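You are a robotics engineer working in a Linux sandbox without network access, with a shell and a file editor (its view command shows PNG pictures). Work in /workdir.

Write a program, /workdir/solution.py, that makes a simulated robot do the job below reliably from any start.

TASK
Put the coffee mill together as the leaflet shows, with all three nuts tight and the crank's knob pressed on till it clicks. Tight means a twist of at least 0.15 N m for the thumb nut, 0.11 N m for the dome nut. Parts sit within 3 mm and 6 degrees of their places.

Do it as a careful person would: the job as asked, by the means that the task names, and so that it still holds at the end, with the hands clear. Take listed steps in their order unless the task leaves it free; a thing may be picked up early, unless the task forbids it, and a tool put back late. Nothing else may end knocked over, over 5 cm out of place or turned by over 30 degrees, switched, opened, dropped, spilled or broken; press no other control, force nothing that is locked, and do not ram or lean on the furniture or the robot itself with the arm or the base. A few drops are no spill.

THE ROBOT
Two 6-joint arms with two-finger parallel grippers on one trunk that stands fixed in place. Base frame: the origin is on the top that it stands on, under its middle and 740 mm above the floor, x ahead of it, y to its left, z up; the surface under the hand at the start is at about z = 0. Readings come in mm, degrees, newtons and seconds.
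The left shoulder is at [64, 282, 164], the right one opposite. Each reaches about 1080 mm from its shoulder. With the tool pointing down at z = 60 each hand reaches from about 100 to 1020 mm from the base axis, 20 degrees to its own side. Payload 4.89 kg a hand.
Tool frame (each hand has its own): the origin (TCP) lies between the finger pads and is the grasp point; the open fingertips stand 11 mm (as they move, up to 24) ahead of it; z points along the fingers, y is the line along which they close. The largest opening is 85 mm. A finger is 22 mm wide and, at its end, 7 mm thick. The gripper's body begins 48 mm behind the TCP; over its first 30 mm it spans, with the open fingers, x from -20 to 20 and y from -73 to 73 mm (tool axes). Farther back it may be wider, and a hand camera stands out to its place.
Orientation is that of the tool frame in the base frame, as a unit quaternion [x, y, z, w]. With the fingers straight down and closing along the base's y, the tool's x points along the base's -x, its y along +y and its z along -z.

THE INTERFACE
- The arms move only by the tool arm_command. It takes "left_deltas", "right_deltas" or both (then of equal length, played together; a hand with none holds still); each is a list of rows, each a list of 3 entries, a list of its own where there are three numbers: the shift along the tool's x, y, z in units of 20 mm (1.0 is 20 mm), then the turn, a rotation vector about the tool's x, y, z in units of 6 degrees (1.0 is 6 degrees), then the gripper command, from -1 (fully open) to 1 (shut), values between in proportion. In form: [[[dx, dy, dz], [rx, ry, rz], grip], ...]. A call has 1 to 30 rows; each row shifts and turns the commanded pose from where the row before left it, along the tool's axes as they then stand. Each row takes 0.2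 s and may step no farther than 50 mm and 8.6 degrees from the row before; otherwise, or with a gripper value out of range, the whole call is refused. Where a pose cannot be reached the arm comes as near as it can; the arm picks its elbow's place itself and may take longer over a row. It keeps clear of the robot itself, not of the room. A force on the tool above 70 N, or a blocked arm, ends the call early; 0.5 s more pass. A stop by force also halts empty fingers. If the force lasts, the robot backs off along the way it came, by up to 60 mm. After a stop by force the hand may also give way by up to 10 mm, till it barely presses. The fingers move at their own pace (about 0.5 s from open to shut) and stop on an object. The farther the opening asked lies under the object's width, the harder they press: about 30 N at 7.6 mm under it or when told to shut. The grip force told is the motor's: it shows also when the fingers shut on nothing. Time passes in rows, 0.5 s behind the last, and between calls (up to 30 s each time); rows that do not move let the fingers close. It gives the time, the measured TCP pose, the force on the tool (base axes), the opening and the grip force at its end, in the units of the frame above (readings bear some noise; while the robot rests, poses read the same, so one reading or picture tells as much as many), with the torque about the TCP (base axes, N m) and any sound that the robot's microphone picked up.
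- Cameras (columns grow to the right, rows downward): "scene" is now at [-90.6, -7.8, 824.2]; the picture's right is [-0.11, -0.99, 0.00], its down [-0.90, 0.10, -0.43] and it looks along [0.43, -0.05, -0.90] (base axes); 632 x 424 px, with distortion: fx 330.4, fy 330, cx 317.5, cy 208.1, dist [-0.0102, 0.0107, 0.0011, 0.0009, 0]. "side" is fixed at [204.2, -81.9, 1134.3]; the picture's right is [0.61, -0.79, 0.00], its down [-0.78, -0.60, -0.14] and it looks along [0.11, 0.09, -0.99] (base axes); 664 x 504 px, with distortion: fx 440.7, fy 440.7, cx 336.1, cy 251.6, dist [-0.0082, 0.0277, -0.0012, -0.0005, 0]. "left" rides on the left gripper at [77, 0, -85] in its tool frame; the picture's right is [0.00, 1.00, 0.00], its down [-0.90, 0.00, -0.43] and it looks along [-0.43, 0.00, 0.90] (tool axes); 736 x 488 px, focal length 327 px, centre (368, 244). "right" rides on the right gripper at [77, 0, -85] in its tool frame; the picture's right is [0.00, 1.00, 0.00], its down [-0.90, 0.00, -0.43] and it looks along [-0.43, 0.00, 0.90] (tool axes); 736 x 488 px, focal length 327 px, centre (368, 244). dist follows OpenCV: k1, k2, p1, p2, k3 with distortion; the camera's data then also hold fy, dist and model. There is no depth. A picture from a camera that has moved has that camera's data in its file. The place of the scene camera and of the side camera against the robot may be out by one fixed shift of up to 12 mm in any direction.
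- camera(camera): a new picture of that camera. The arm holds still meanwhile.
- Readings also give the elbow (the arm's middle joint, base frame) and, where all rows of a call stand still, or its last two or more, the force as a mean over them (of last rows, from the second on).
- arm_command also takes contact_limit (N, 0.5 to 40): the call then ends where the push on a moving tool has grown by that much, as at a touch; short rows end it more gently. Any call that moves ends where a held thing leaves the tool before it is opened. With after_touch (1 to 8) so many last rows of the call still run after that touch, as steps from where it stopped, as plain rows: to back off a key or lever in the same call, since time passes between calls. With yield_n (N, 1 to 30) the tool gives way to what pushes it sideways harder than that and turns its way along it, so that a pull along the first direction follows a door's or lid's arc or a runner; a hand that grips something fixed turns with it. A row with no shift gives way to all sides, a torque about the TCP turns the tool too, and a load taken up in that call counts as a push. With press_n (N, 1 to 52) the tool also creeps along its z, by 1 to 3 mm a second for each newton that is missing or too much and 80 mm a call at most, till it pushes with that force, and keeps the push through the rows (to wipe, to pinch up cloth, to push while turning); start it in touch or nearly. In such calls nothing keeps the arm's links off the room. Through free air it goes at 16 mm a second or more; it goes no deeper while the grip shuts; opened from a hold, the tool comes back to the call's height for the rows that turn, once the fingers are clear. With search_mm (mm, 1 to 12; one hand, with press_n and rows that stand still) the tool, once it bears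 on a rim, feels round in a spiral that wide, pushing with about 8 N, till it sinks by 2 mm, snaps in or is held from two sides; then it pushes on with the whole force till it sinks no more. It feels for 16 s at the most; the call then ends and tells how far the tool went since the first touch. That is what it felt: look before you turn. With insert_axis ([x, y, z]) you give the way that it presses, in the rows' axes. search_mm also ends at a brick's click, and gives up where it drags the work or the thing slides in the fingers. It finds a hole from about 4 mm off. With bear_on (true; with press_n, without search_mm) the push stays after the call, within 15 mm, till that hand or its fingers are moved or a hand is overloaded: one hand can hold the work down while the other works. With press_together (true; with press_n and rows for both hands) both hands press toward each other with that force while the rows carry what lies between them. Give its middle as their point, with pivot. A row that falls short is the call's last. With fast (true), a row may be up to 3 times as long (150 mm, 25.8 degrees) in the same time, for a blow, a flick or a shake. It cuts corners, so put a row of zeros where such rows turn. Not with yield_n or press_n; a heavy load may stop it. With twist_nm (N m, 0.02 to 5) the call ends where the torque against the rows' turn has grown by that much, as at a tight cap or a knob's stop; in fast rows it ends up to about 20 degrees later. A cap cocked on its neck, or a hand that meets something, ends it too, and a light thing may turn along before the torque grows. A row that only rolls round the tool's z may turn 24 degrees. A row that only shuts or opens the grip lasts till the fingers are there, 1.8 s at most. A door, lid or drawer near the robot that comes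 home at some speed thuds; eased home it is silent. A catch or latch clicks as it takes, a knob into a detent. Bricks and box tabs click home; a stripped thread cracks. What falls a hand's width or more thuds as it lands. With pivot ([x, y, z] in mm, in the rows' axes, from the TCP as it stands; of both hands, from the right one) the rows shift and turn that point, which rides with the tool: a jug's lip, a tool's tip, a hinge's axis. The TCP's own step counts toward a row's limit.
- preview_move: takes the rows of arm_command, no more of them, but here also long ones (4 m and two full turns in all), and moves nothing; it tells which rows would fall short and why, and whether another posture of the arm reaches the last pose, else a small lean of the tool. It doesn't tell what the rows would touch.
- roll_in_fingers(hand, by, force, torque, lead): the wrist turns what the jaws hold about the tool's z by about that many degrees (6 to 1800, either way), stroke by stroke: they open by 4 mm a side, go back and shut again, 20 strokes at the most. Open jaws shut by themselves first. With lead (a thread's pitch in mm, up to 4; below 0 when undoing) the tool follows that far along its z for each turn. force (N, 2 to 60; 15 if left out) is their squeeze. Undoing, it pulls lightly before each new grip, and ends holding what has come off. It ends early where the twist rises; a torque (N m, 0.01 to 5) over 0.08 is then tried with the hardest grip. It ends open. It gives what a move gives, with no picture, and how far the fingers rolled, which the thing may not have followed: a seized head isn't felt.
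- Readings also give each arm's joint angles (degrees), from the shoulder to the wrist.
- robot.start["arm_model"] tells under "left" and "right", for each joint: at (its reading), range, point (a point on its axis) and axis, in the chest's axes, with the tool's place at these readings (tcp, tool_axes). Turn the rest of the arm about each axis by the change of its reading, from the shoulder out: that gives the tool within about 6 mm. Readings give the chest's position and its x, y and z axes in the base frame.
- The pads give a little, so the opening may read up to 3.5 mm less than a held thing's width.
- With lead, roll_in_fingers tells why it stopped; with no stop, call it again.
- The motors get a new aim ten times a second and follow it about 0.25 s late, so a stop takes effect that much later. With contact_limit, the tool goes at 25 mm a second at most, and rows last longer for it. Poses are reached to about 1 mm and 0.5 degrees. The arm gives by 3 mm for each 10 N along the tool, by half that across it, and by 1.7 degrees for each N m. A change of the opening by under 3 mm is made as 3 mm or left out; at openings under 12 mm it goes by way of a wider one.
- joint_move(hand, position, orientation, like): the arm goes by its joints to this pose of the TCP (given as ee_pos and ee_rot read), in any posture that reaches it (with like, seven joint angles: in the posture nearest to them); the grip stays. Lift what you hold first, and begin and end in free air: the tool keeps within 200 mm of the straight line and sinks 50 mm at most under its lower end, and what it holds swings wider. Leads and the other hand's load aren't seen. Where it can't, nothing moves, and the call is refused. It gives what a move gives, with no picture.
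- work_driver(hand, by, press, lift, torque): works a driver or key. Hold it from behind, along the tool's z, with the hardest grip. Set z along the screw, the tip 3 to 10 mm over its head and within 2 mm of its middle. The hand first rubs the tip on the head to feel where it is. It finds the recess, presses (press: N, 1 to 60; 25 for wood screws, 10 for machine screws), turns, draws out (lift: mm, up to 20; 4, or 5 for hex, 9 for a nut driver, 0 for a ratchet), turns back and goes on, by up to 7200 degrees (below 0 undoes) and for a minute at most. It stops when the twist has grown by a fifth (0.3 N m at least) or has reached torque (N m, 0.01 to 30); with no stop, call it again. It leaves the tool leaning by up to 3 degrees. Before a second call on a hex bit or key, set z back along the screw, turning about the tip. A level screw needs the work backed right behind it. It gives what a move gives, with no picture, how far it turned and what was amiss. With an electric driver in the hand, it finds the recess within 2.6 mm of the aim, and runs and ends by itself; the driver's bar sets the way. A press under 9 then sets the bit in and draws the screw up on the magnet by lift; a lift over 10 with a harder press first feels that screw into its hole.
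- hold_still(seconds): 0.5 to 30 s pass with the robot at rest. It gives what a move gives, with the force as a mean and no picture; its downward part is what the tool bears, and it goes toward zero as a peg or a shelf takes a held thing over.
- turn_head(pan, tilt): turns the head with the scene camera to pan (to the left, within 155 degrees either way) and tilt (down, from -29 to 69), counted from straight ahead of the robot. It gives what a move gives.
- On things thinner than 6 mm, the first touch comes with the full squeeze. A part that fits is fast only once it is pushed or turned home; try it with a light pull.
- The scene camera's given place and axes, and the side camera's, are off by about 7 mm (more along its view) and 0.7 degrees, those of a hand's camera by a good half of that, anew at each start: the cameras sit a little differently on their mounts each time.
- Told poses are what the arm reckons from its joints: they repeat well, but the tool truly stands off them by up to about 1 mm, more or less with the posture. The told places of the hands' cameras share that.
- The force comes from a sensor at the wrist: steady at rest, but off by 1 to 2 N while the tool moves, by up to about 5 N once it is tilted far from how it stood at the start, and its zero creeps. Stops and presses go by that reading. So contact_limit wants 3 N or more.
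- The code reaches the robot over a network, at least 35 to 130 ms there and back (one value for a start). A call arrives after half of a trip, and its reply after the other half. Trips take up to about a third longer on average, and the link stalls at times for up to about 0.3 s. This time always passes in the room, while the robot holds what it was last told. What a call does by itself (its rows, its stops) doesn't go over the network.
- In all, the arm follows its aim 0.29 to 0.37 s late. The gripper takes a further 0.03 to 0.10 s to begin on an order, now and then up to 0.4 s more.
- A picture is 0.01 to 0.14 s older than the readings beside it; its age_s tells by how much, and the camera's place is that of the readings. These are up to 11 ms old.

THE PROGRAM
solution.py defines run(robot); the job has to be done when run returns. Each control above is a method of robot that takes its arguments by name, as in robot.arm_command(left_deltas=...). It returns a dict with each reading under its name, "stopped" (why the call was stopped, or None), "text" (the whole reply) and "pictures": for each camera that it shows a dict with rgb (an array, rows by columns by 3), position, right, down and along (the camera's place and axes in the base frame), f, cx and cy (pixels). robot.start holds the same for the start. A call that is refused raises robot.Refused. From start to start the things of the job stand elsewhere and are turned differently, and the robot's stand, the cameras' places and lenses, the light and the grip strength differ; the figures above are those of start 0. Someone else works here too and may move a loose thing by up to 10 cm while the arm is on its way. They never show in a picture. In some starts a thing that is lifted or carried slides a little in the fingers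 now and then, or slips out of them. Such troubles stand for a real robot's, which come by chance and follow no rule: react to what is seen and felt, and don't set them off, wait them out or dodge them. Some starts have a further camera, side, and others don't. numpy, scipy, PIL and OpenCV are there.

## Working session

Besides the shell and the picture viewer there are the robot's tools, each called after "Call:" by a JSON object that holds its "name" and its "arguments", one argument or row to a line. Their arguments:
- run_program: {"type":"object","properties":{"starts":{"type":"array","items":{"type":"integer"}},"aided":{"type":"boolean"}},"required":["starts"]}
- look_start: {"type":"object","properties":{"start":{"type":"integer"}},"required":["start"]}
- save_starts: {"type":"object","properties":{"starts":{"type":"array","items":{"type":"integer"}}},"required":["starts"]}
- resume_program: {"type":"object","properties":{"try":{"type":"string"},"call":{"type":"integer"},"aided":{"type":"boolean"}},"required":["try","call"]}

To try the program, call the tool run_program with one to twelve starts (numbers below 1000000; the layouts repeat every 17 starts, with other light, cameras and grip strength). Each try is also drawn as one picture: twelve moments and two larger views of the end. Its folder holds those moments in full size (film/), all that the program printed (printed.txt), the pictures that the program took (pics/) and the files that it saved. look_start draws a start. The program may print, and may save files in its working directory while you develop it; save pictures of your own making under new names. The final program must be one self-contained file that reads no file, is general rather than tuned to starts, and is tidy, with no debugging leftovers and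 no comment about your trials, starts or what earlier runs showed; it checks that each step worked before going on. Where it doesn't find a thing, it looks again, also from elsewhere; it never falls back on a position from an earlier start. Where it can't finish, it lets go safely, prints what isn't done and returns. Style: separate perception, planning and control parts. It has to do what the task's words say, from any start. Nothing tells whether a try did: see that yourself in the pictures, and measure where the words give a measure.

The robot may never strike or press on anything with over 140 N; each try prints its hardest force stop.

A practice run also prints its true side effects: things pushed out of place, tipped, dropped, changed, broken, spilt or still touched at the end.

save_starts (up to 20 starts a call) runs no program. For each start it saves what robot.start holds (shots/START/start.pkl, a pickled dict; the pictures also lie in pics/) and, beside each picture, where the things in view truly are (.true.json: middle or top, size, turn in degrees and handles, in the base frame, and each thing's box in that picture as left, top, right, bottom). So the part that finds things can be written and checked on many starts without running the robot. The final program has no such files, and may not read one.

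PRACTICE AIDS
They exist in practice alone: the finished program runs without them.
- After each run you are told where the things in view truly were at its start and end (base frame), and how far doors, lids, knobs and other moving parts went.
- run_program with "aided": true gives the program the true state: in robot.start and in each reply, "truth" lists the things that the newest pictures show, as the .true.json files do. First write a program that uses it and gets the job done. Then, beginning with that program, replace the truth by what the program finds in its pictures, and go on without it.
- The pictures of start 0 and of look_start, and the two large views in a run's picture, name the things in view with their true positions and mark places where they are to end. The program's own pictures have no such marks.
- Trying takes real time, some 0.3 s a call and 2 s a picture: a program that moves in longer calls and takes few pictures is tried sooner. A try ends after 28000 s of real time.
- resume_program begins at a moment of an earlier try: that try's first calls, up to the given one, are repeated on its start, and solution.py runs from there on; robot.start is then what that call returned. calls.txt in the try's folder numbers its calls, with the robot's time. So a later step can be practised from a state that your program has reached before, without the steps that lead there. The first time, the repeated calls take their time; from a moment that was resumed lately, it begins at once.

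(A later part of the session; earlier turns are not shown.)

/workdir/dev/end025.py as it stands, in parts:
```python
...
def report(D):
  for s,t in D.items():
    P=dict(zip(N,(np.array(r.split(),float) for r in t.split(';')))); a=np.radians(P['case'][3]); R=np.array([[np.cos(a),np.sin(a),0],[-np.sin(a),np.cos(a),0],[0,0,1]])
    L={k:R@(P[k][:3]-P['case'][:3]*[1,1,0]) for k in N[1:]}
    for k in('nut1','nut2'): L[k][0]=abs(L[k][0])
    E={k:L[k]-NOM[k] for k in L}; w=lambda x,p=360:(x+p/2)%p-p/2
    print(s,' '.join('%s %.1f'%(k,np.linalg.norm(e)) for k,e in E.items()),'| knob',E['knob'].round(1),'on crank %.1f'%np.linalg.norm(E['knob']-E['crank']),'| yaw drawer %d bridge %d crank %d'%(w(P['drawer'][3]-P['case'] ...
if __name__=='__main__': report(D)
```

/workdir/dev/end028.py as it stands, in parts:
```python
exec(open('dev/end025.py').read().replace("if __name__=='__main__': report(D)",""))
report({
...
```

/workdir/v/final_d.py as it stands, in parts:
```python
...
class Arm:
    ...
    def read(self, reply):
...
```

Call:
{"name": "run_program", "arguments": {
  "starts": [300,301,302,303,304,305,306,307,308,309,310,311]
}}

```text
start 300: the program ran to its end; ended at 1121 s after 434 calls; force stops 0; side effects: none; picture: runs/032_start300/film.png
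truly, at the start (base frame, mm): coffee mill case middle [330.0, -40.0, 74.0], turned -90.0 degrees; grounds drawer middle [271.0, 123.0, 23.0], turned 171.0 degrees; burr shaft middle [357.0, -201.0, 58.0], turned -57.0 degrees; ring burr middle [221.0, -425.0, 10.0], turned -44.0 degrees; copper hopper middle [470.0, -302.0, 20.0], turned 116.0 degrees; mill bridge middle [439.0, 320.0, 5.0], turned -106.0 degrees; nylon bush middle [314.0, 369.0, 5.0], turned -102.0 degrees; setting wheel middle [343.0, -296.0, 4.0], turned -81.0 degrees; mill crank middle [107.0, 234.0, 13.0], turned -130.0 degrees; thumb nut middle [246.0, 311.0, 7.0], turned 23.0 degrees; thumb nut middle [208.0, -78.0, 7.0], turned 28.0 degrees; dome nut middle [184.0, -224.0, 10.0], turned -153.0 degrees; crank knob middle [280.0, -181.0, 15.0], turned -129.0 degrees; mill leaflet middle [588.0, -8.0, 133.0], turned -91.0 degrees; spacer sleeve middle [445.0, 485.0, 22.0], turned 90.0 degrees; espresso coffee pod middle [345.0, 433.0, 22.0], turned -64.0 degrees
truly, at the end (base frame, mm): coffee mill case middle [338.0, -41.0, 74.0], turned -92.0 degrees; grounds drawer middle [318.0, -41.0, 37.0], turned -92.0 degrees; burr shaft middle [338.0, -40.0, 121.0], turned -9.0 degrees; ring burr middle [339.0, -41.0, 90.0], turned 29.0 degrees; copper hopper middle [338.0, -41.0, 107.0], turned 144.0 degrees; mill bridge middle [337.0, -41.0, 135.0], turned -92.0 degrees; nylon bush middle [338.0, -41.0, 143.0], turned 176.0 degrees; setting wheel middle [338.0, -41.0, 152.0], turned -103.0 degrees; mill crank middle [380.0, -42.0, 171.0], turned -2.0 degrees; thumb nut middle [336.0, -96.0, 146.0], turned 121.0 degrees; thumb nut middle [340.0, 14.0, 146.0], turned 175.0 degrees; dome nut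 middle [338.0, -40.0, 180.0], turned 95.0 degrees; crank knob middle [423.0, -44.0, 188.0], turned 128.0 degrees; spacer sleeve middle [445.0, 485.0, 22.0], turned 90.0 degrees; espresso coffee pod middle [345.0, 433.0, 22.0], turned -64.0 degrees; espresso coffee pod middle [345.0, 515.0, 22.0], turned -81.0 degrees
Trying again: the thumb nut is no longer in its place.
The coffee mill is put together.

start 301: the program ran to its end; ended at 1072 s after 384 calls; force stops 0; side effects: none; picture: runs/032_start301/film.png
truly, at the start (base frame, mm): coffee mill case middle [418.0, -52.0, 74.0], turned 101.0 degrees; grounds drawer middle [328.0, 241.0, 23.0], turned 176.0 degrees; burr shaft middle [201.0, -10.0, 58.0], turned 26.0 degrees; ring burr middle [165.0, -122.0, 10.0], turned -107.0 degrees; copper hopper middle [559.0, -248.0, 20.0], turned -6.0 degrees; mill bridge middle [394.0, 86.0, 5.0], turned 15.0 degrees; nylon bush middle [436.0, 190.0, 5.0], turned 75.0 degrees; setting wheel middle [263.0, -181.0, 4.0], turned -99.0 degrees; mill crank middle [273.0, 430.0, 13.0], turned 64.0 degrees; thumb nut middle [542.0, 338.0, 7.0], turned -26.0 degrees; thumb nut middle [197.0, 170.0, 7.0], turned -170.0 degrees; dome nut middle [305.0, -101.0, 10.0], turned 87.0 degrees; crank knob middle [363.0, -209.0, 15.0], turned 4.0 degrees; mill leaflet middle [630.0, 56.0, 133.0], turned -90.0 degrees; espresso coffee pod middle [345.0, 533.0, 22.0], turned -64.0 degrees
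truly, at the end (base frame, mm): coffee mill case middle [338.0, 24.0, 74.0], turned 34.0 degrees; grounds drawer middle [349.0, 9.0, 37.0], turned 34.0 degrees; burr shaft middle [338.0, 24.0, 121.0], turned 117.0 degrees; ring burr middle [338.0, 24.0, 90.0], turned -88.0 degrees; copper hopper middle [339.0, 23.0, 107.0], turned -38.0 degrees; mill bridge middle [339.0, 24.0, 134.0], turned 34.0 degrees; nylon bush middle [339.0, 24.0, 143.0], turned 30.0 degrees; setting wheel middle [339.0, 24.0, 152.0], turned -100.0 degrees; mill crank middle [315.0, 59.0, 171.0], turned 124.0 degrees; thumb nut middle [384.0, 55.0, 146.0], turned 70.0 degrees; thumb nut middle [292.0, -7.0, 146.0], turned -74.0 degrees; dome nut middle [338.0, 25.0, 180.0], turned -136.0 degrees; crank knob middle [291.0, 95.0, 188.0], turned 37.0 degrees; tap leaflet middle [434.0, -670.0, 133.0], turned -90.0 degrees; espresso coffee pod middle [345.0, 533.0, 22.0], turned -64.0 degrees; spacer sleeve middle [445.0, 585.0, 22.0], turned 90.0 degrees
Trying again: the bridge is not free: the fingers do not get down to it.
Trying again: the drawer slipped out of the fingers.
The coffee mill is put together.

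start 302: the program ran to its end; ended at 1000 s after 358 calls; force stops 0; side effects: none; picture: runs/032_start302/film.png
truly, at the start (base frame, mm): coffee mill case middle [264.0, -35.0, 74.0], turned 92.0 degrees; grounds drawer middle [334.0, 109.0, 23.0], turned -93.0 degrees; burr shaft middle [135.0, -109.0, 58.0], turned -37.0 degrees; ring burr middle [465.0, -393.0, 10.0], turned -6.0 degrees; copper hopper middle [443.0, -103.0, 20.0], turned -87.0 degrees; mill bridge middle [395.0, 289.0, 5.0], turned 165.0 degrees; nylon bush middle [154.0, 172.0, 5.0], turned 18.0 degrees; setting wheel middle [326.0, -241.0, 4.0], turned -92.0 degrees; mill crank middle [106.0, 252.0, 13.0], turned 156.0 degrees; thumb nut middle [371.0, 204.0, 7.0], turned 45.0 degrees; thumb nut middle [413.0, 1.0, 7.0], turned -5.0 degrees; dome nut middle [394.0, -291.0, 10.0], turned 159.0 degrees; crank knob middle [337.0, -175.0, 15.0], turned 0.0 degrees; mill leaflet middle [614.0, 26.0, 133.0], turned -89.0 degrees
truly, at the end (base frame, mm): coffee mill case middle [298.0, -45.0, 74.0], turned 172.0 degrees; grounds drawer middle [300.0, -26.0, 37.0], turned 172.0 degrees; burr shaft middle [298.0, -45.0, 121.0], turned 166.0 degrees; ring burr middle [298.0, -45.0, 90.0], turned 105.0 degrees; copper hopper middle [299.0, -45.0, 107.0], turned -79.0 degrees; mill bridge middle [298.0, -44.0, 134.0], turned 172.0 degrees; nylon bush middle [299.0, -45.0, 143.0], turned -40.0 degrees; setting wheel middle [299.0, -45.0, 152.0], turned -61.0 degrees; mill crank middle [293.0, -86.0, 171.0], turned -97.0 degrees; thumb nut middle [244.0, -37.0, 146.0], turned -155.0 degrees; thumb nut middle [353.0, -52.0, 146.0], turned -155.0 degrees; dome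 nut middle [298.0, -45.0, 180.0], turned -175.0 degrees; crank knob middle [287.0, -129.0, 189.0], turned 58.0 degrees; spacer sleeve middle [445.0, 485.0, 22.0], turned 90.0 degrees; espresso coffee pod middle [345.0, 433.0, 22.0], turned -64.0 degrees; espresso coffee pod middle [345.0, 515.0, 22.0], turned -81.0 degrees
The coffee mill is put together.

start 303: the program ran to its end; ended at 1021 s after 370 calls; force stops 0; side effects: none; picture: runs/032_start303/film.png
truly, at the start (base frame, mm): coffee mill case middle [274.0, 35.0, 74.0], turned 6.0 degrees; grounds drawer middle [333.0, 229.0, 23.0], turned 104.0 degrees; burr shaft middle [400.0, -136.0, 58.0], turned 42.0 degrees; ring burr middle [136.0, -13.0, 10.0], turned -62.0 degrees; copper hopper middle [532.0, -378.0, 20.0], turned -23.0 degrees; mill bridge middle [515.0, 275.0, 5.0], turned 170.0 degrees; nylon bush middle [490.0, 194.0, 5.0], turned 73.0 degrees; setting wheel middle [344.0, -327.0, 4.0], turned 69.0 degrees; mill crank middle [435.0, 91.0, 13.0], turned 82.0 degrees; thumb nut middle [145.0, 261.0, 7.0], turned -55.0 degrees; thumb nut middle [225.0, 155.0, 7.0], turned -15.0 degrees; dome nut middle [414.0, -218.0, 10.0], turned 96.0 degrees; crank knob middle [219.0, -262.0, 15.0], turned 17.0 degrees; mill leaflet middle [632.0, -20.0, 133.0], turned -90.0 degrees; spacer sleeve middle [445.0, 535.0, 22.0], turned 90.0 degrees; espresso coffee pod middle [345.0, 483.0, 22.0], turned -64.0 degrees
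truly, at the end (base frame, mm): coffee mill case middle [278.0, 42.0, 74.0], turned -4.0 degrees; grounds drawer middle [277.0, 23.0, 37.0], turned -4.0 degrees; burr shaft middle [278.0, 42.0, 121.0], turned 79.0 degrees; ring burr middle [277.0, 43.0, 90.0], turned 16.0 degrees; copper hopper middle [278.0, 42.0, 107.0], turned -63.0 degrees; mill bridge middle [278.0, 41.0, 134.0], turned 176.0 degrees; nylon bush middle [278.0, 42.0, 143.0], turned 59.0 degrees; setting wheel middle [278.0, 42.0, 152.0], turned 52.0 degrees; mill crank middle [281.0, 84.0, 171.0], turned 85.0 degrees; thumb nut middle [332.0, 38.0, 146.0], turned 85.0 degrees; thumb nut middle [223.0, 46.0, 146.0], turned 149.0 degrees; dome nut middle [278.0, 42.0, 180.0], turned -44.0 degrees; crank knob middle [284.0, 127.0, 188.0], turned 50.0 degrees; espresso coffee pod middle [345.0, 483.0, 22.0], turned -64.0 degrees; spacer sleeve middle [445.0, 535.0, 22.0], turned 90.0 degrees; espresso coffee pod middle [345.0, 565.0, 22.0], turned -81.0 degrees
The coffee mill is put together.

start 304: the program ran to its end; ended at 1330 s after 490 calls; force stops 0; side effects: none; picture: runs/032_start304/film.png
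truly, at the start (base frame, mm): coffee mill case middle [265.0, -157.0, 74.0], turned -94.0 degrees; grounds drawer middle [241.0, 191.0, 23.0], turned -91.0 degrees; burr shaft middle [115.0, -9.0, 58.0], turned -10.0 degrees; ring burr middle [275.0, 21.0, 10.0], turned 119.0 degrees; copper hopper middle [395.0, -310.0, 20.0], turned -165.0 degrees; mill bridge middle [374.0, 365.0, 5.0], turned 15.0 degrees; nylon bush middle [117.0, 146.0, 5.0], turned -52.0 degrees; setting wheel middle [183.0, 27.0, 4.0], turned -63.0 degrees; mill crank middle [224.0, 356.0, 13.0], turned -47.0 degrees; thumb nut middle [349.0, 92.0, 7.0], turned 28.0 degrees; thumb nut middle [398.0, 104.0, 7.0], turned -143.0 degrees; dome nut middle [64.0, -216.0, 10.0], turned 87.0 degrees; crank knob middle [233.0, -396.0, 15.0], turned -8.0 degrees; mill leaflet middle [572.0, 11.0, 133.0], turned -87.0 degrees; tap leaflet middle [384.0, -720.0, 133.0], turned -90.0 degrees
truly, at the end (base frame, mm): coffee mill case middle [341.0, -77.0, 74.0], turned -84.0 degrees; grounds drawer middle [322.0, -80.0, 37.0], turned -84.0 degrees; burr shaft middle [341.0, -77.0, 121.0], turned -179.0 degrees; ring burr middle [342.0, -78.0, 90.0], turned 81.0 degrees; copper hopper middle [342.0, -78.0, 107.0], turned -119.0 degrees; mill bridge middle [341.0, -78.0, 135.0], turned -84.0 degrees; nylon bush middle [341.0, -78.0, 144.0], turned -92.0 degrees; setting wheel middle [341.0, -78.0, 152.0], turned -74.0 degrees; mill crank middle [383.0, -72.0, 171.0], turned 7.0 degrees; thumb nut middle [335.0, -23.0, 146.0], turned 128.0 degrees; thumb nut middle [347.0, -132.0, 146.0], turned -53.0 degrees; dome nut middle [342.0, -77.0, 180.0], turned 75.0 degrees; crank knob middle [426.0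, -67.0, 188.0], turned 124.0 degrees; spacer sleeve middle [395.0, 535.0, 22.0], turned 90.0 degrees; espresso coffee pod middle [295.0, 483.0, 22.0], turned -64.0 degrees; tap leaflet middle [384.0, -720.0, 133.0], turned -90.0 degrees
Trying again: the drawer is no longer in its place.
Trying again: the dome nut slipped out of the fingers.
Trying again: the dome nut slipped out of the fingers.
Trying again: the knob slipped out of the fingers.
The coffee mill is put together.

start 305: the program ran to its end; ended at 1151 s after 452 calls; force stops 0; side effects: none; picture: runs/032_start305/film.png
truly, at the start (base frame, mm): coffee mill case middle [259.0, -27.0, 74.0], turned 84.0 degrees; grounds drawer middle [224.0, 290.0, 23.0], turned 104.0 degrees; burr shaft middle [456.0, 1.0, 58.0], turned -65.0 degrees; ring burr middle [282.0, -216.0, 10.0], turned 75.0 degrees; copper hopper middle [409.0, -165.0, 20.0], turned 159.0 degrees; mill bridge middle [368.0, 13.0, 5.0], turned -98.0 degrees; nylon bush middle [136.0, 71.0, 5.0], turned -170.0 degrees; setting wheel middle [280.0, -404.0, 4.0], turned -128.0 degrees; mill crank middle [311.0, 117.0, 13.0], turned 83.0 degrees; thumb nut middle [281.0, -139.0, 7.0], turned -90.0 degrees; thumb nut middle [381.0, 254.0, 7.0], turned -75.0 degrees; dome nut middle [180.0, -235.0, 10.0], turned 85.0 degrees; crank knob middle [517.0, -347.0, 15.0], turned 46.0 degrees; mill leaflet middle [622.0, 21.0, 133.0], turned -89.0 degrees; tap leaflet middle [434.0, -770.0, 133.0], turned -90.0 degrees
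truly, at the end (base frame, mm): coffee mill case middle [252.0, -27.0, 74.0], turned 83.0 degrees; grounds drawer middle [271.0, -29.0, 37.0], turned 83.0 degrees; burr shaft middle [252.0, -27.0, 121.0], turned -15.0 degrees; ring burr middle [252.0, -27.0, 90.0], turned 9.0 degrees; copper hopper middle [252.0, -27.0, 107.0], turned 137.0 degrees; mill bridge middle [253.0, -26.0, 134.0], turned -97.0 degrees; nylon bush middle [253.0, -26.0, 143.0], turned -163.0 degrees; setting wheel middle [252.0, -26.0, 152.0], turned -57.0 degrees; mill crank middle [211.0, -21.0, 171.0], turned 172.0 degrees; thumb nut middle [246.0, -81.0, 146.0], turned -128.0 degrees; thumb nut middle [258.0, 28.0, 146.0], turned 121.0 degrees; dome nut middle [252.0, -27.0, 180.0], turned -41.0 degrees; crank knob middle [168.0, -15.0, 189.0], turned 84.0 degrees; spacer sleeve middle [445.0, 485.0, 22.0], turned 90.0 degrees; espresso coffee pod middle [345.0, 433.0, 22.0], turned -64.0 degrees; espresso coffee pod middle [345.0, 515.0, 22.0], turned -81.0 degrees
Trying again: the bridge slipped out of the fingers.
Trying again: the thumb nut slipped out of the fingers.
Trying again: the bush is not as it seemed: the fingers closed to 0.0 mm on it.
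Trying again: the dome nut slipped out of the fingers.
The coffee mill is put together.

start 306: the program ran to its end; ended at 1032 s after 379 calls; force stops 0; side effects: none; picture: runs/032_start306/film.png
truly, at the start (base frame, mm): coffee mill case middle [254.0, 8.0, 74.0], turned -93.0 degrees; grounds drawer middle [187.0, 174.0, 23.0], turned 173.0 degrees; burr shaft middle [227.0, -297.0, 58.0], turned -33.0 degrees; ring burr middle [193.0, -399.0, 10.0], turned -124.0 degrees; copper hopper middle [200.0, -177.0, 20.0], turned -120.0 degrees; mill bridge middle [290.0, 375.0, 5.0], turned -177.0 degrees; nylon bush middle [190.0, 358.0, 5.0], turned 119.0 degrees; setting wheel middle [355.0, -335.0, 4.0], turned -175.0 degrees; mill crank middle [131.0, 1.0, 13.0], turned 87.0 degrees; thumb nut middle [365.0, 263.0, 7.0], turned -144.0 degrees; thumb nut middle [314.0, 159.0, 7.0], turned -19.0 degrees; dome nut middle [369.0, -246.0, 10.0], turned 171.0 degrees; crank knob middle [324.0, -187.0, 15.0], turned 84.0 degrees; mill leaflet middle [561.0, 9.0, 133.0], turned -93.0 degrees; spacer sleeve middle [395.0, 535.0, 22.0], turned 90.0 degrees; espresso coffee pod middle [295.0, 483.0, 22.0], turned -64.0 degrees
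truly, at the end (base frame, mm): coffee mill case middle [339.0, 21.0, 74.0], turned -117.0 degrees; grounds drawer middle [322.0, 30.0, 37.0], turned -117.0 degrees; burr shaft middle [339.0, 21.0, 121.0], turned 56.0 degrees; ring burr middle [339.0, 21.0, 90.0], turned -4.0 degrees; copper hopper middle [338.0, 21.0, 107.0], turned -86.0 degrees; mill bridge middle [338.0, 21.0, 134.0], turned 63.0 degrees; nylon bush middle [339.0, 21.0, 143.0], turned 59.0 degrees; setting wheel middle [339.0, 21.0, 152.0], turned -169.0 degrees; mill crank middle [376.0, 2.0, 171.0], turned -27.0 degrees; thumb nut middle [314.0, -28.0, 146.0], turned 25.0 degrees; thumb nut middle [364.0, 70.0, 146.0], turned 117.0 degrees; dome nut middle [339.0, 21.0, 180.0], turned 46.0 degrees; crank knob middle [415.0, -18.0, 188.0], turned -85.0 degrees; spacer sleeve middle [395.0, 535.0, 22.0], turned 90.0 degrees; espresso coffee pod middle [295.0, 483.0, 22.0], turned -64.0 degrees; espresso coffee pod middle [295.0, 565.0, 22.0], turned -81.0 degrees
The coffee mill is put together.

start 307: the program ran to its end; ended at 1233 s after 472 calls; force stops 0; side effects: none; picture: runs/032_start307/film.png
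truly, at the start (base frame, mm): coffee mill case middle [333.0, -72.0, 74.0], turned -97.0 degrees; grounds drawer middle [374.0, 89.0, 23.0], turned 87.0 degrees; burr shaft middle [329.0, -273.0, 58.0], turned 61.0 degrees; ring burr middle [150.0, 50.0, 10.0], turned 44.0 degrees; copper hopper middle [524.0, -351.0, 20.0], turned -133.0 degrees; mill bridge middle [252.0, 116.0, 5.0], turned -85.0 degrees; nylon bush middle [451.0, -13.0, 5.0], turned 54.0 degrees; setting wheel middle [208.0, -305.0, 4.0], turned -131.0 degrees; mill crank middle [125.0, 178.0, 13.0], turned -52.0 degrees; thumb nut middle [439.0, 193.0, 7.0], turned 86.0 degrees; thumb nut middle [304.0, 254.0, 7.0], turned -147.0 degrees; dome nut middle [219.0, -198.0, 10.0], turned -88.0 degrees; crank knob middle [322.0, -354.0, 15.0], turned -60.0 degrees; mill leaflet middle [623.0, -27.0, 133.0], turned -88.0 degrees
truly, at the end (base frame, mm): coffee mill case middle [334.0, -77.0, 74.0], turned -101.0 degrees; grounds drawer middle [315.0, -74.0, 37.0], turned -101.0 degrees; burr shaft middle [334.0, -77.0, 121.0], turned -17.0 degrees; ring burr middle [334.0, -76.0, 90.0], turned 46.0 degrees; copper hopper middle [333.0, -76.0, 107.0], turned -66.0 degrees; mill bridge middle [334.0, -77.0, 135.0], turned -101.0 degrees; nylon bush middle [334.0, -77.0, 144.0], turned 25.0 degrees; setting wheel middle [334.0, -77.0, 152.0], turned -159.0 degrees; mill crank middle [376.0, -84.0, 171.0], turned -10.0 degrees; thumb nut middle [345.0, -23.0, 146.0], turned 23.0 degrees; thumb nut middle [324.0, -131.0, 146.0], turned 125.0 degrees; dome nut middle [335.0, -77.0, 180.0], turned -75.0 degrees; crank knob middle [419.0, -92.0, 188.0], turned -62.0 degrees; spacer sleeve middle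 [445.0, 485.0, 22.0], turned 90.0 degrees; espresso coffee pod middle [345.0, 433.0, 22.0], turned -64.0 degrees; espresso coffee pod middle [345.0, 515.0, 22.0], turned -81.0 degrees
Trying again: the thumb nut slipped out of the fingers.
Trying again: the thumb nut slipped out of the fingers.
Trying again: the thumb nut slipped out of the fingers.
The coffee mill is put together.

start 308: the program ran to its end; ended at 954 s after 363 calls; force stops 0; side effects: none; picture: runs/032_start308/film.png
truly, at the start (base frame, mm): coffee mill case middle [412.0, -80.0, 74.0], turned -1.0 degrees; grounds drawer middle [198.0, 64.0, 23.0], turned -91.0 degrees; burr shaft middle [308.0, -155.0, 58.0], turned -165.0 degrees; ring burr middle [574.0, -364.0, 10.0], turned -31.0 degrees; copper hopper middle [435.0, -337.0, 20.0], turned 90.0 degrees; mill bridge middle [348.0, 159.0, 5.0], turned 76.0 degrees; nylon bush middle [92.0, 264.0, 5.0], turned -50.0 degrees; setting wheel middle [227.0, -307.0, 4.0], turned 133.0 degrees; mill crank middle [455.0, 245.0, 13.0], turned 106.0 degrees; thumb nut middle [207.0, -41.0, 7.0], turned -8.0 degrees; thumb nut middle [305.0, 352.0, 7.0], turned 164.0 degrees; dome nut middle [147.0, -190.0, 10.0], turned 40.0 degrees; crank knob middle [351.0, -244.0, 15.0], turned 84.0 degrees; mill leaflet middle [618.0, -22.0, 133.0], turned -87.0 degrees
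truly, at the end (base frame, mm): coffee mill case middle [350.0, -27.0, 74.0], turned -117.0 degrees; grounds drawer middle [333.0, -17.0, 37.0], turned -117.0 degrees; burr shaft middle [350.0, -27.0, 121.0], turned -124.0 degrees; ring burr middle [350.0, -27.0, 90.0], turned -88.0 degrees; copper hopper middle [351.0, -27.0, 107.0], turned 148.0 degrees; mill bridge middle [350.0, -27.0, 134.0], turned 63.0 degrees; nylon bush middle [350.0, -27.0, 143.0], turned -3.0 degrees; setting wheel middle [350.0, -27.0, 152.0], turned 90.0 degrees; mill crank middle [387.0, -46.0, 171.0], turned -27.0 degrees; thumb nut middle [375.0, 22.0, 146.0], turned 155.0 degrees; thumb nut middle [326.0, -76.0, 146.0], turned -86.0 degrees; dome nut middle [351.0, -27.0, 180.0], turned -154.0 degrees; crank knob middle [426.0, -66.0, 188.0], turned -28.0 degrees; spacer sleeve middle [445.0, 485.0, 22.0], turned 90.0 degrees; espresso coffee pod middle [345.0, 433.0, 22.0], turned -64.0 degrees; espresso coffee pod middle [345.0, 515.0, 22.0], turned -81.0 degrees
The coffee mill is put together.

start 309: the program ran to its end; ended at 1028 s after 395 calls; force stops 0; side effects: none; picture: runs/032_start309/film.png
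truly, at the start (base frame, mm): coffee mill case middle [346.0, 45.0, 74.0], turned -99.0 degrees; grounds drawer middle [192.0, 4.0, 23.0], turned 178.0 degrees; burr shaft middle [87.0, -37.0, 58.0], turned -69.0 degrees; ring burr middle [418.0, 175.0, 10.0], turned -77.0 degrees; copper hopper middle [435.0, -94.0, 20.0], turned -91.0 degrees; mill bridge middle [426.0, 444.0, 5.0], turned 3.0 degrees; nylon bush middle [202.0, 153.0, 5.0], turned -90.0 degrees; setting wheel middle [335.0, -199.0, 4.0], turned 146.0 degrees; mill crank middle [168.0, 252.0, 13.0], turned 173.0 degrees; thumb nut middle [377.0, 382.0, 7.0], turned 9.0 degrees; thumb nut middle [300.0, 209.0, 7.0], turned 30.0 degrees; dome nut middle [457.0, -181.0, 10.0], turned -179.0 degrees; crank knob middle [186.0, -221.0, 15.0], turned 17.0 degrees; mill leaflet middle [623.0, 61.0, 133.0], turned -88.0 degrees; spacer sleeve middle [445.0, 585.0, 22.0], turned 90.0 degrees; espresso coffee pod middle [345.0, 533.0, 22.0], turned -64.0 degrees
truly, at the end (base frame, mm): coffee mill case middle [351.0, 44.0, 74.0], turned -99.0 degrees; grounds drawer middle [332.0, 47.0, 37.0], turned -99.0 degrees; burr shaft middle [351.0, 44.0, 121.0], turned 164.0 degrees; ring burr middle [350.0, 44.0, 90.0], turned -101.0 degrees; copper hopper middle [350.0, 45.0, 107.0], turned -65.0 degrees; mill bridge middle [350.0, 44.0, 135.0], turned -99.0 degrees; nylon bush middle [351.0, 44.0, 143.0], turned -114.0 degrees; setting wheel middle [351.0, 44.0, 152.0], turned 136.0 degrees; mill crank middle [393.0, 37.0, 170.0], turned -10.0 degrees; thumb nut middle [343.0, -10.0, 146.0], turned 79.0 degrees; thumb nut middle [359.0, 98.0, 146.0], turned 140.0 degrees; dome nut middle [352.0, 44.0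, 180.0], turned -104.0 degrees; crank knob middle [436.0, 30.0, 188.0], turned 102.0 degrees; tap leaflet middle [434.0, -670.0, 133.0], turned -90.0 degrees; espresso coffee pod middle [345.0, 533.0, 22.0], turned -64.0 degrees; spacer sleeve middle [445.0, 585.0, 22.0], turned 90.0 degrees
Trying again: the thumb nut slipped out of the fingers.
Trying again: the crank is no longer in its place.
The coffee mill is put together.

start 310: the program ran to its end; ended at 1000 s after 380 calls; force stops 0; side effects: none; picture: runs/032_start310/film.png
truly, at the start (base frame, mm): coffee mill case middle [238.0, -101.0, 74.0], turned 112.0 degrees; grounds drawer middle [219.0, 95.0, 23.0], turned 47.0 degrees; burr shaft middle [179.0, -291.0, 58.0], turned 180.0 degrees; ring burr middle [492.0, -487.0, 10.0], turned 178.0 degrees; copper hopper middle [420.0, -223.0, 20.0], turned -83.0 degrees; mill bridge middle [480.0, -42.0, 5.0], turned 82.0 degrees; nylon bush middle [429.0, 201.0, 5.0], turned 142.0 degrees; setting wheel middle [389.0, -415.0, 4.0], turned 124.0 degrees; mill crank middle [409.0, 257.0, 13.0], turned 8.0 degrees; thumb nut middle [206.0, 284.0, 7.0], turned 17.0 degrees; thumb nut middle [485.0, 119.0, 7.0], turned 73.0 degrees; dome nut middle [394.0, -23.0, 10.0], turned 7.0 degrees; crank knob middle [346.0, -494.0, 15.0], turned 37.0 degrees; mill leaflet middle [627.0, -124.0, 133.0], turned -90.0 degrees
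truly, at the end (base frame, mm): coffee mill case middle [227.0, -106.0, 74.0], turned 112.0 degrees; grounds drawer middle [245.0, -99.0, 37.0], turned 112.0 degrees; burr shaft middle [227.0, -106.0, 121.0], turned 15.0 degrees; ring burr middle [227.0, -106.0, 90.0], turned -101.0 degrees; copper hopper middle [226.0, -106.0, 107.0], turned -56.0 degrees; mill bridge middle [228.0, -106.0, 134.0], turned 111.0 degrees; nylon bush middle [228.0, -106.0, 143.0], turned 47.0 degrees; setting wheel middle [227.0, -106.0, 152.0], turned -128.0 degrees; mill crank middle [188.0, -121.0, 171.0], turned -159.0 degrees; thumb nut middle [207.0, -55.0, 146.0], turned 134.0 degrees; thumb nut middle [248.0, -157.0, 146.0], turned -69.0 degrees; dome nut middle [227.0, -106.0, 180.0], turned -42.0 degrees; crank knob middle [147.0, -137.0, 188.0], turned 89.0 degrees; spacer sleeve middle [445.0, 435.0, 22.0], turned 90.0 degrees; espresso coffee pod middle [345.0, 465.0, 22.0], turned -81.0 degrees; espresso coffee pod middle [345.0, 383.0, 22.0], turned -64.0 degrees
The coffee mill is put together.

start 311: the program ran to its end; ended at 1121 s after 422 calls; force stops 0; side effects: none; picture: runs/032_start311/film.png
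truly, at the start (base frame, mm): coffee mill case middle [346.0, -7.0, 74.0], turned 57.0 degrees; grounds drawer middle [81.0, 187.0, 23.0], turned 47.0 degrees; burr shaft middle [399.0, -381.0, 58.0], turned -173.0 degrees; ring burr middle [234.0, -341.0, 10.0], turned -92.0 degrees; copper hopper middle [386.0, -177.0, 20.0], turned -77.0 degrees; mill bridge middle [496.0, 263.0, 5.0], turned 63.0 degrees; nylon bush middle [374.0, 123.0, 5.0], turned 12.0 degrees; setting wheel middle [198.0, -75.0, 4.0], turned -136.0 degrees; mill crank middle [321.0, 233.0, 13.0], turned 74.0 degrees; thumb nut middle [472.0, 49.0, 7.0], turned 27.0 degrees; thumb nut middle [223.0, 10.0, 7.0], turned 89.0 degrees; dome nut middle [224.0, -160.0, 10.0], turned 116.0 degrees; crank knob middle [478.0, -320.0, 15.0], turned 117.0 degrees; mill leaflet middle [619.0, -90.0, 133.0], turned -90.0 degrees
truly, at the end (base frame, mm): coffee mill case middle [339.0, 3.0, 74.0], turned 15.0 degrees; grounds drawer middle [344.0, -16.0, 37.0], turned 15.0 degrees; burr shaft middle [340.0, 2.0, 121.0], turned -81.0 degrees; ring burr middle [340.0, 2.0, 90.0], turned -106.0 degrees; copper hopper middle [340.0, 3.0, 107.0], turned -47.0 degrees; mill bridge middle [341.0, 2.0, 134.0], turned 15.0 degrees; nylon bush middle [340.0, 3.0, 143.0], turned -13.0 degrees; setting wheel middle [340.0, 3.0, 152.0], turned -148.0 degrees; mill crank middle [329.0, 43.0, 171.0], turned 105.0 degrees; thumb nut middle [393.0, 17.0, 146.0], turned 161.0 degrees; thumb nut middle [286.0, -11.0, 146.0], turned 124.0 degrees; dome nut middle [340.0, 3.0, 180.0], turned -36.0 degrees; crank knob middle [317.0, 85.0, 189.0], turned 174.0 degrees; spacer sleeve middle [445.0, 435.0, 22.0], turned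 90.0 degrees; espresso coffee pod middle [345.0, 465.0, 22.0], turned -81.0 degrees; espresso coffee pod middle [345.0, 383.0, 22.0], turned -64.0 degrees
Trying again: the thumb nut slipped out of the fingers.
The coffee mill is put together.
```

```bash
cd /workdir && md5sum solution.py v/final_d.py runs/032_start300/solution.py && cat > dev/end032.py <<'EOF'
exec(open('dev/end025.py').read().replace("if __name__=='__main__': report(D)",""))
report({
300:"338 -41 74 -92;318 -41 37 -92;338 -40 121 0;339 -41 90 0;338 -41 107 0;337 -41 135 -92;338 -41 143 0;338 -41 152 0;380 -42 171 -2;336 -96 146 0;340 14 146 0;338 -40 180 0;423 -44 188 0",
301:"338 24 74 34;349 9 37 34;338 24 121 0;338 24 90 0;339 23 107 0;339 24 134 34;339 24 143 0;339 24 152 0;315 59 171 124;384 55 146 0;292 -7 146 0;338 25 180 0;291 95 188 0",
302:"298 -45 74 172;300 -26 37 172;298 -45 121 0;298 -45 90 0;299 -45 107 0;298 -44 134 172;299 -45 143 0;299 -45 152 0;293 -86 171 -97;244 -37 146 0;353 -52 146 0;298 -45 180 0;287 -129 189 0",
303:"278 42 74 -4;277 23 37 -4;278 42 121 0;277 43 90 0;278 42 107 0;278 41 134 176;278 42 143 0;278 42 152 0;281 84 171 85;332 38 146 0;223 46 146 0;278 42 180 0;284 127 188 0",
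304:"341 -77 74 -84;322 -80 37 -84;341 -77 121 0;342 -78 90 0;342 -78 107 0;341 -78 135 -84;341 -78 144 0;341 -78 152 0;383 -72 171 7;335 -23 146 0;347 -132 146 0;342 -77 180 0;426 -67 188 0",
305:"252 -27 74 83;271 -29 37 83;252 -27 121 0;252 -27 90 0;252 -27 107 0;253 -26 134 -97;253 -26 143 0;252 -26 152 0;211 -21 171 172;246 -81 146 0;258 28 146 0;252 -27 180 0;168 -15 189 0",
306:"339 21 74 -117;322 30 37 -117;339 21 121 0;339 21 90 0;338 21 107 0;338 21 134 63;339 21 143 0;339 21 152 0;376 2 171 -27;314 -28 146 0;364 70 146 0;339 21 180 0;415 -18 188 0",
307:"334 -77 74 -101;315 -74 37 -101;334 -77 121 0;334 -76 90 0;333 -76 107 0;334 -77 135 -101;334 -77 144 0;334 -77 152 0;376 -84 171 -10;345 -23 146 0;324 -131 146 0;335 -77 180 0;419 -92 188 0",
308:"350 -27 74 -117;333 -17 37 -117;350 -27 121 0;350 -27 90 0;351 -27 107 0;350 -27 134 63;350 -27 143 0;350 -27 152 0;387 -46 171 -27;375 22 146 0;326 -76 146 0;351 -27 180 0;426 -66 188 0",
309:"351 44 74 -99;332 47 37 -99;351 44 121 0;350 44 90 0;350 45 107 0;350 44 135 -99;351 44 143 0;351 44 152 0;393 37 170 -10;343 -10 146 0;359 98 146 0;352 44 180 0;436 30 188 0",
310:"227 -106 74 112;245 -99 37 112;227 -106 121 0;227 -106 90 0;226 -106 107 0;228 -106 134 111;228 -106 143 0;227 -106 152 0;188 -121 171 -159;207 -55 146 0;248 -157 146 0;227 -106 180 0;147 -137 188 0",
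311:"339 3 74 15;344 -16 37 15;340 2 121 0;340 2 90 0;340 3 107 0;341 2 134 15;340 3 143 0;340 3 152 0;329 43 171 105;393 17 146 0;286 -11 146 0;340 3 180 0;317 85 189 0"})
EOF
python3 dev/end032.py; ls runs/032_start301; head -5 runs/032_start301/calls.txt | cut -c1-250; tail -12 runs/032_start301/calls.txt | cut -c1-250
```

```text
224b47ee49b826972f660e5efb8c95c6  solution.py
224b47ee49b826972f660e5efb8c95c6  v/final_d.py
224b47ee49b826972f660e5efb8c95c6  runs/032_start300/solution.py
300 drawer 0.9 shaft 1.0 ring 1.0 hopper 0.0 bridge 1.1 bush 0.5 wheel 0.0 crank 0.7 nut1 0.1 nut2 0.1 dome 1.0 knob 1.0 | knob [ 0.   0.1 -1. ] on crank 1.2 | yaw drawer 0 bridge 0 crank 0
301 drawer 1.1 shaft 0.0 ring 0.0 hopper 1.4 bridge 1.1 bush 1.1 wheel 1.0 crank 0.6 nut1 0.5 nut2 0.5 dome 1.0 knob 1.3 | knob [ 0.7  0.1 -1. ] on crank 1.1 | yaw drawer 0 bridge 0 crank 0
302 drawer 0.7 shaft 0.0 ring 0.0 hopper 1.0 bridge 1.1 bush 1.1 wheel 1.0 crank 0.8 nut1 0.6 nut2 0.8 dome 0.0 knob 0.8 | knob [-0.8 -0.3  0. ] on crank 0.1 | yaw drawer 0 bridge 0 crank 1
303 drawer 0.5 shaft 0.0 ring 1.4 hopper 0.0 bridge 1.1 bush 0.5 wheel 0.0 crank 0.6 nut1 0.9 nut2 0.2 dome 0.0 knob 1.0 | knob [ 0.1  0.2 -1. ] on crank 1.1 | yaw drawer 0 bridge 0 crank -1
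304 drawer 1.0 shaft 0.0 ring 1.4 hopper 1.4 bridge 1.1 bush 1.1 wheel 1.0 crank 1.0 nut1 0.7 nut2 0.4 dome 1.0 knob 1.6 | knob [-1.1  0.6 -1. ] on crank 1.1 | yaw drawer 0 bridge 0 crank 1
305 drawer 0.4 shaft 0.0 ring 0.0 hopper 0.0 bridge 1.5 bush 1.5 wheel 1.0 crank 1.0 nut1 0.9 nut2 0.8 dome 0.0 knob 1.7 | knob [ 1.7 -0.2  0. ] on crank 0.7 | yaw drawer 0 bridge 0 crank -1
306 drawer 0.3 shaft 0.0 ring 0.0 hopper 1.0 bridge 1.1 bush 0.5 wheel 0.0 crank 0.2 nut1 0.0 nut2 0.0 dome 0.0 knob 1.1 | knob [ 0.2  0.4 -1. ] on crank 1.1 | yaw drawer 0 bridge 0 crank 0
307 drawer 0.7 shaft 0.0 ring 1.0 hopper 1.4 bridge 0.5 bush 0.5 wheel 0.0 crank 1.6 nut1 0.5 nut2 0.5 dome 1.0 knob 2.2 | knob [-1.5  1.3 -1. ] on crank 1.1 | yaw drawer 0 bridge 0 crank 1
308 drawer 1.2 shaft 0.0 ring 0.0 hopper 1.0 bridge 0.5 bush 0.5 wheel 0.0 crank 0.2 nut1 0.0 nut2 1.0 dome 1.0 knob 1.1 | knob [ 0.2  0.4 -1. ] on crank 1.1 | yaw drawer 0 bridge 0 crank 0
309 drawer 0.2 shaft 0.0 ring 1.0 hopper 1.4 bridge 1.1 bush 0.5 wheel 0.0 crank 1.5 nut1 0.7 nut2 0.7 dome 1.0 knob 1.6 | knob [ 0.5  1.1 -1. ] on crank 0.2 | yaw drawer 0 bridge 0 crank -1
310 drawer 0.3 shaft 0.0 ring 0.0 hopper 1.0 bridge 1.1 bush 1.1 wheel 0.0 crank 0.8 nut1 0.6 nut2 0.4 dome 0.0 knob 1.8 | knob [ 1.2  0.8 -1. ] on crank 1.2 | yaw drawer 0 bridge -1 crank -1
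311 drawer 0.3 shaft 1.4 ring 1.4 hopper 1.0 bridge 2.3 bush 1.1 wheel 1.0 crank 0.7 nut1 0.9 nut2 0.3 dome 1.0 knob 0.1 | knob [-0.  -0.1  0. ] on crank 0.7 | yaw drawer 0 bridge 0 crank 0
calls.txt
film
film.png
pics
printed.txt
solution.py
1 1.8 s arm_command
2 4.3 s arm_command
3 8.3 s arm_command
4 8.4 s camera
5 11.4 s arm_command
373 1048.5 s camera
374 1052.3 s arm_command
375 1052.4 s camera
376 1055.9 s arm_command
377 1057.0 s arm_command
378 1058.1 s arm_command
379 1059.2 s arm_command
380 1060.5 s arm_command
381 1060.6 s camera
382 1065.3 s arm_command
383 1065.4 s camera
384 1071.5 s arm_command
```

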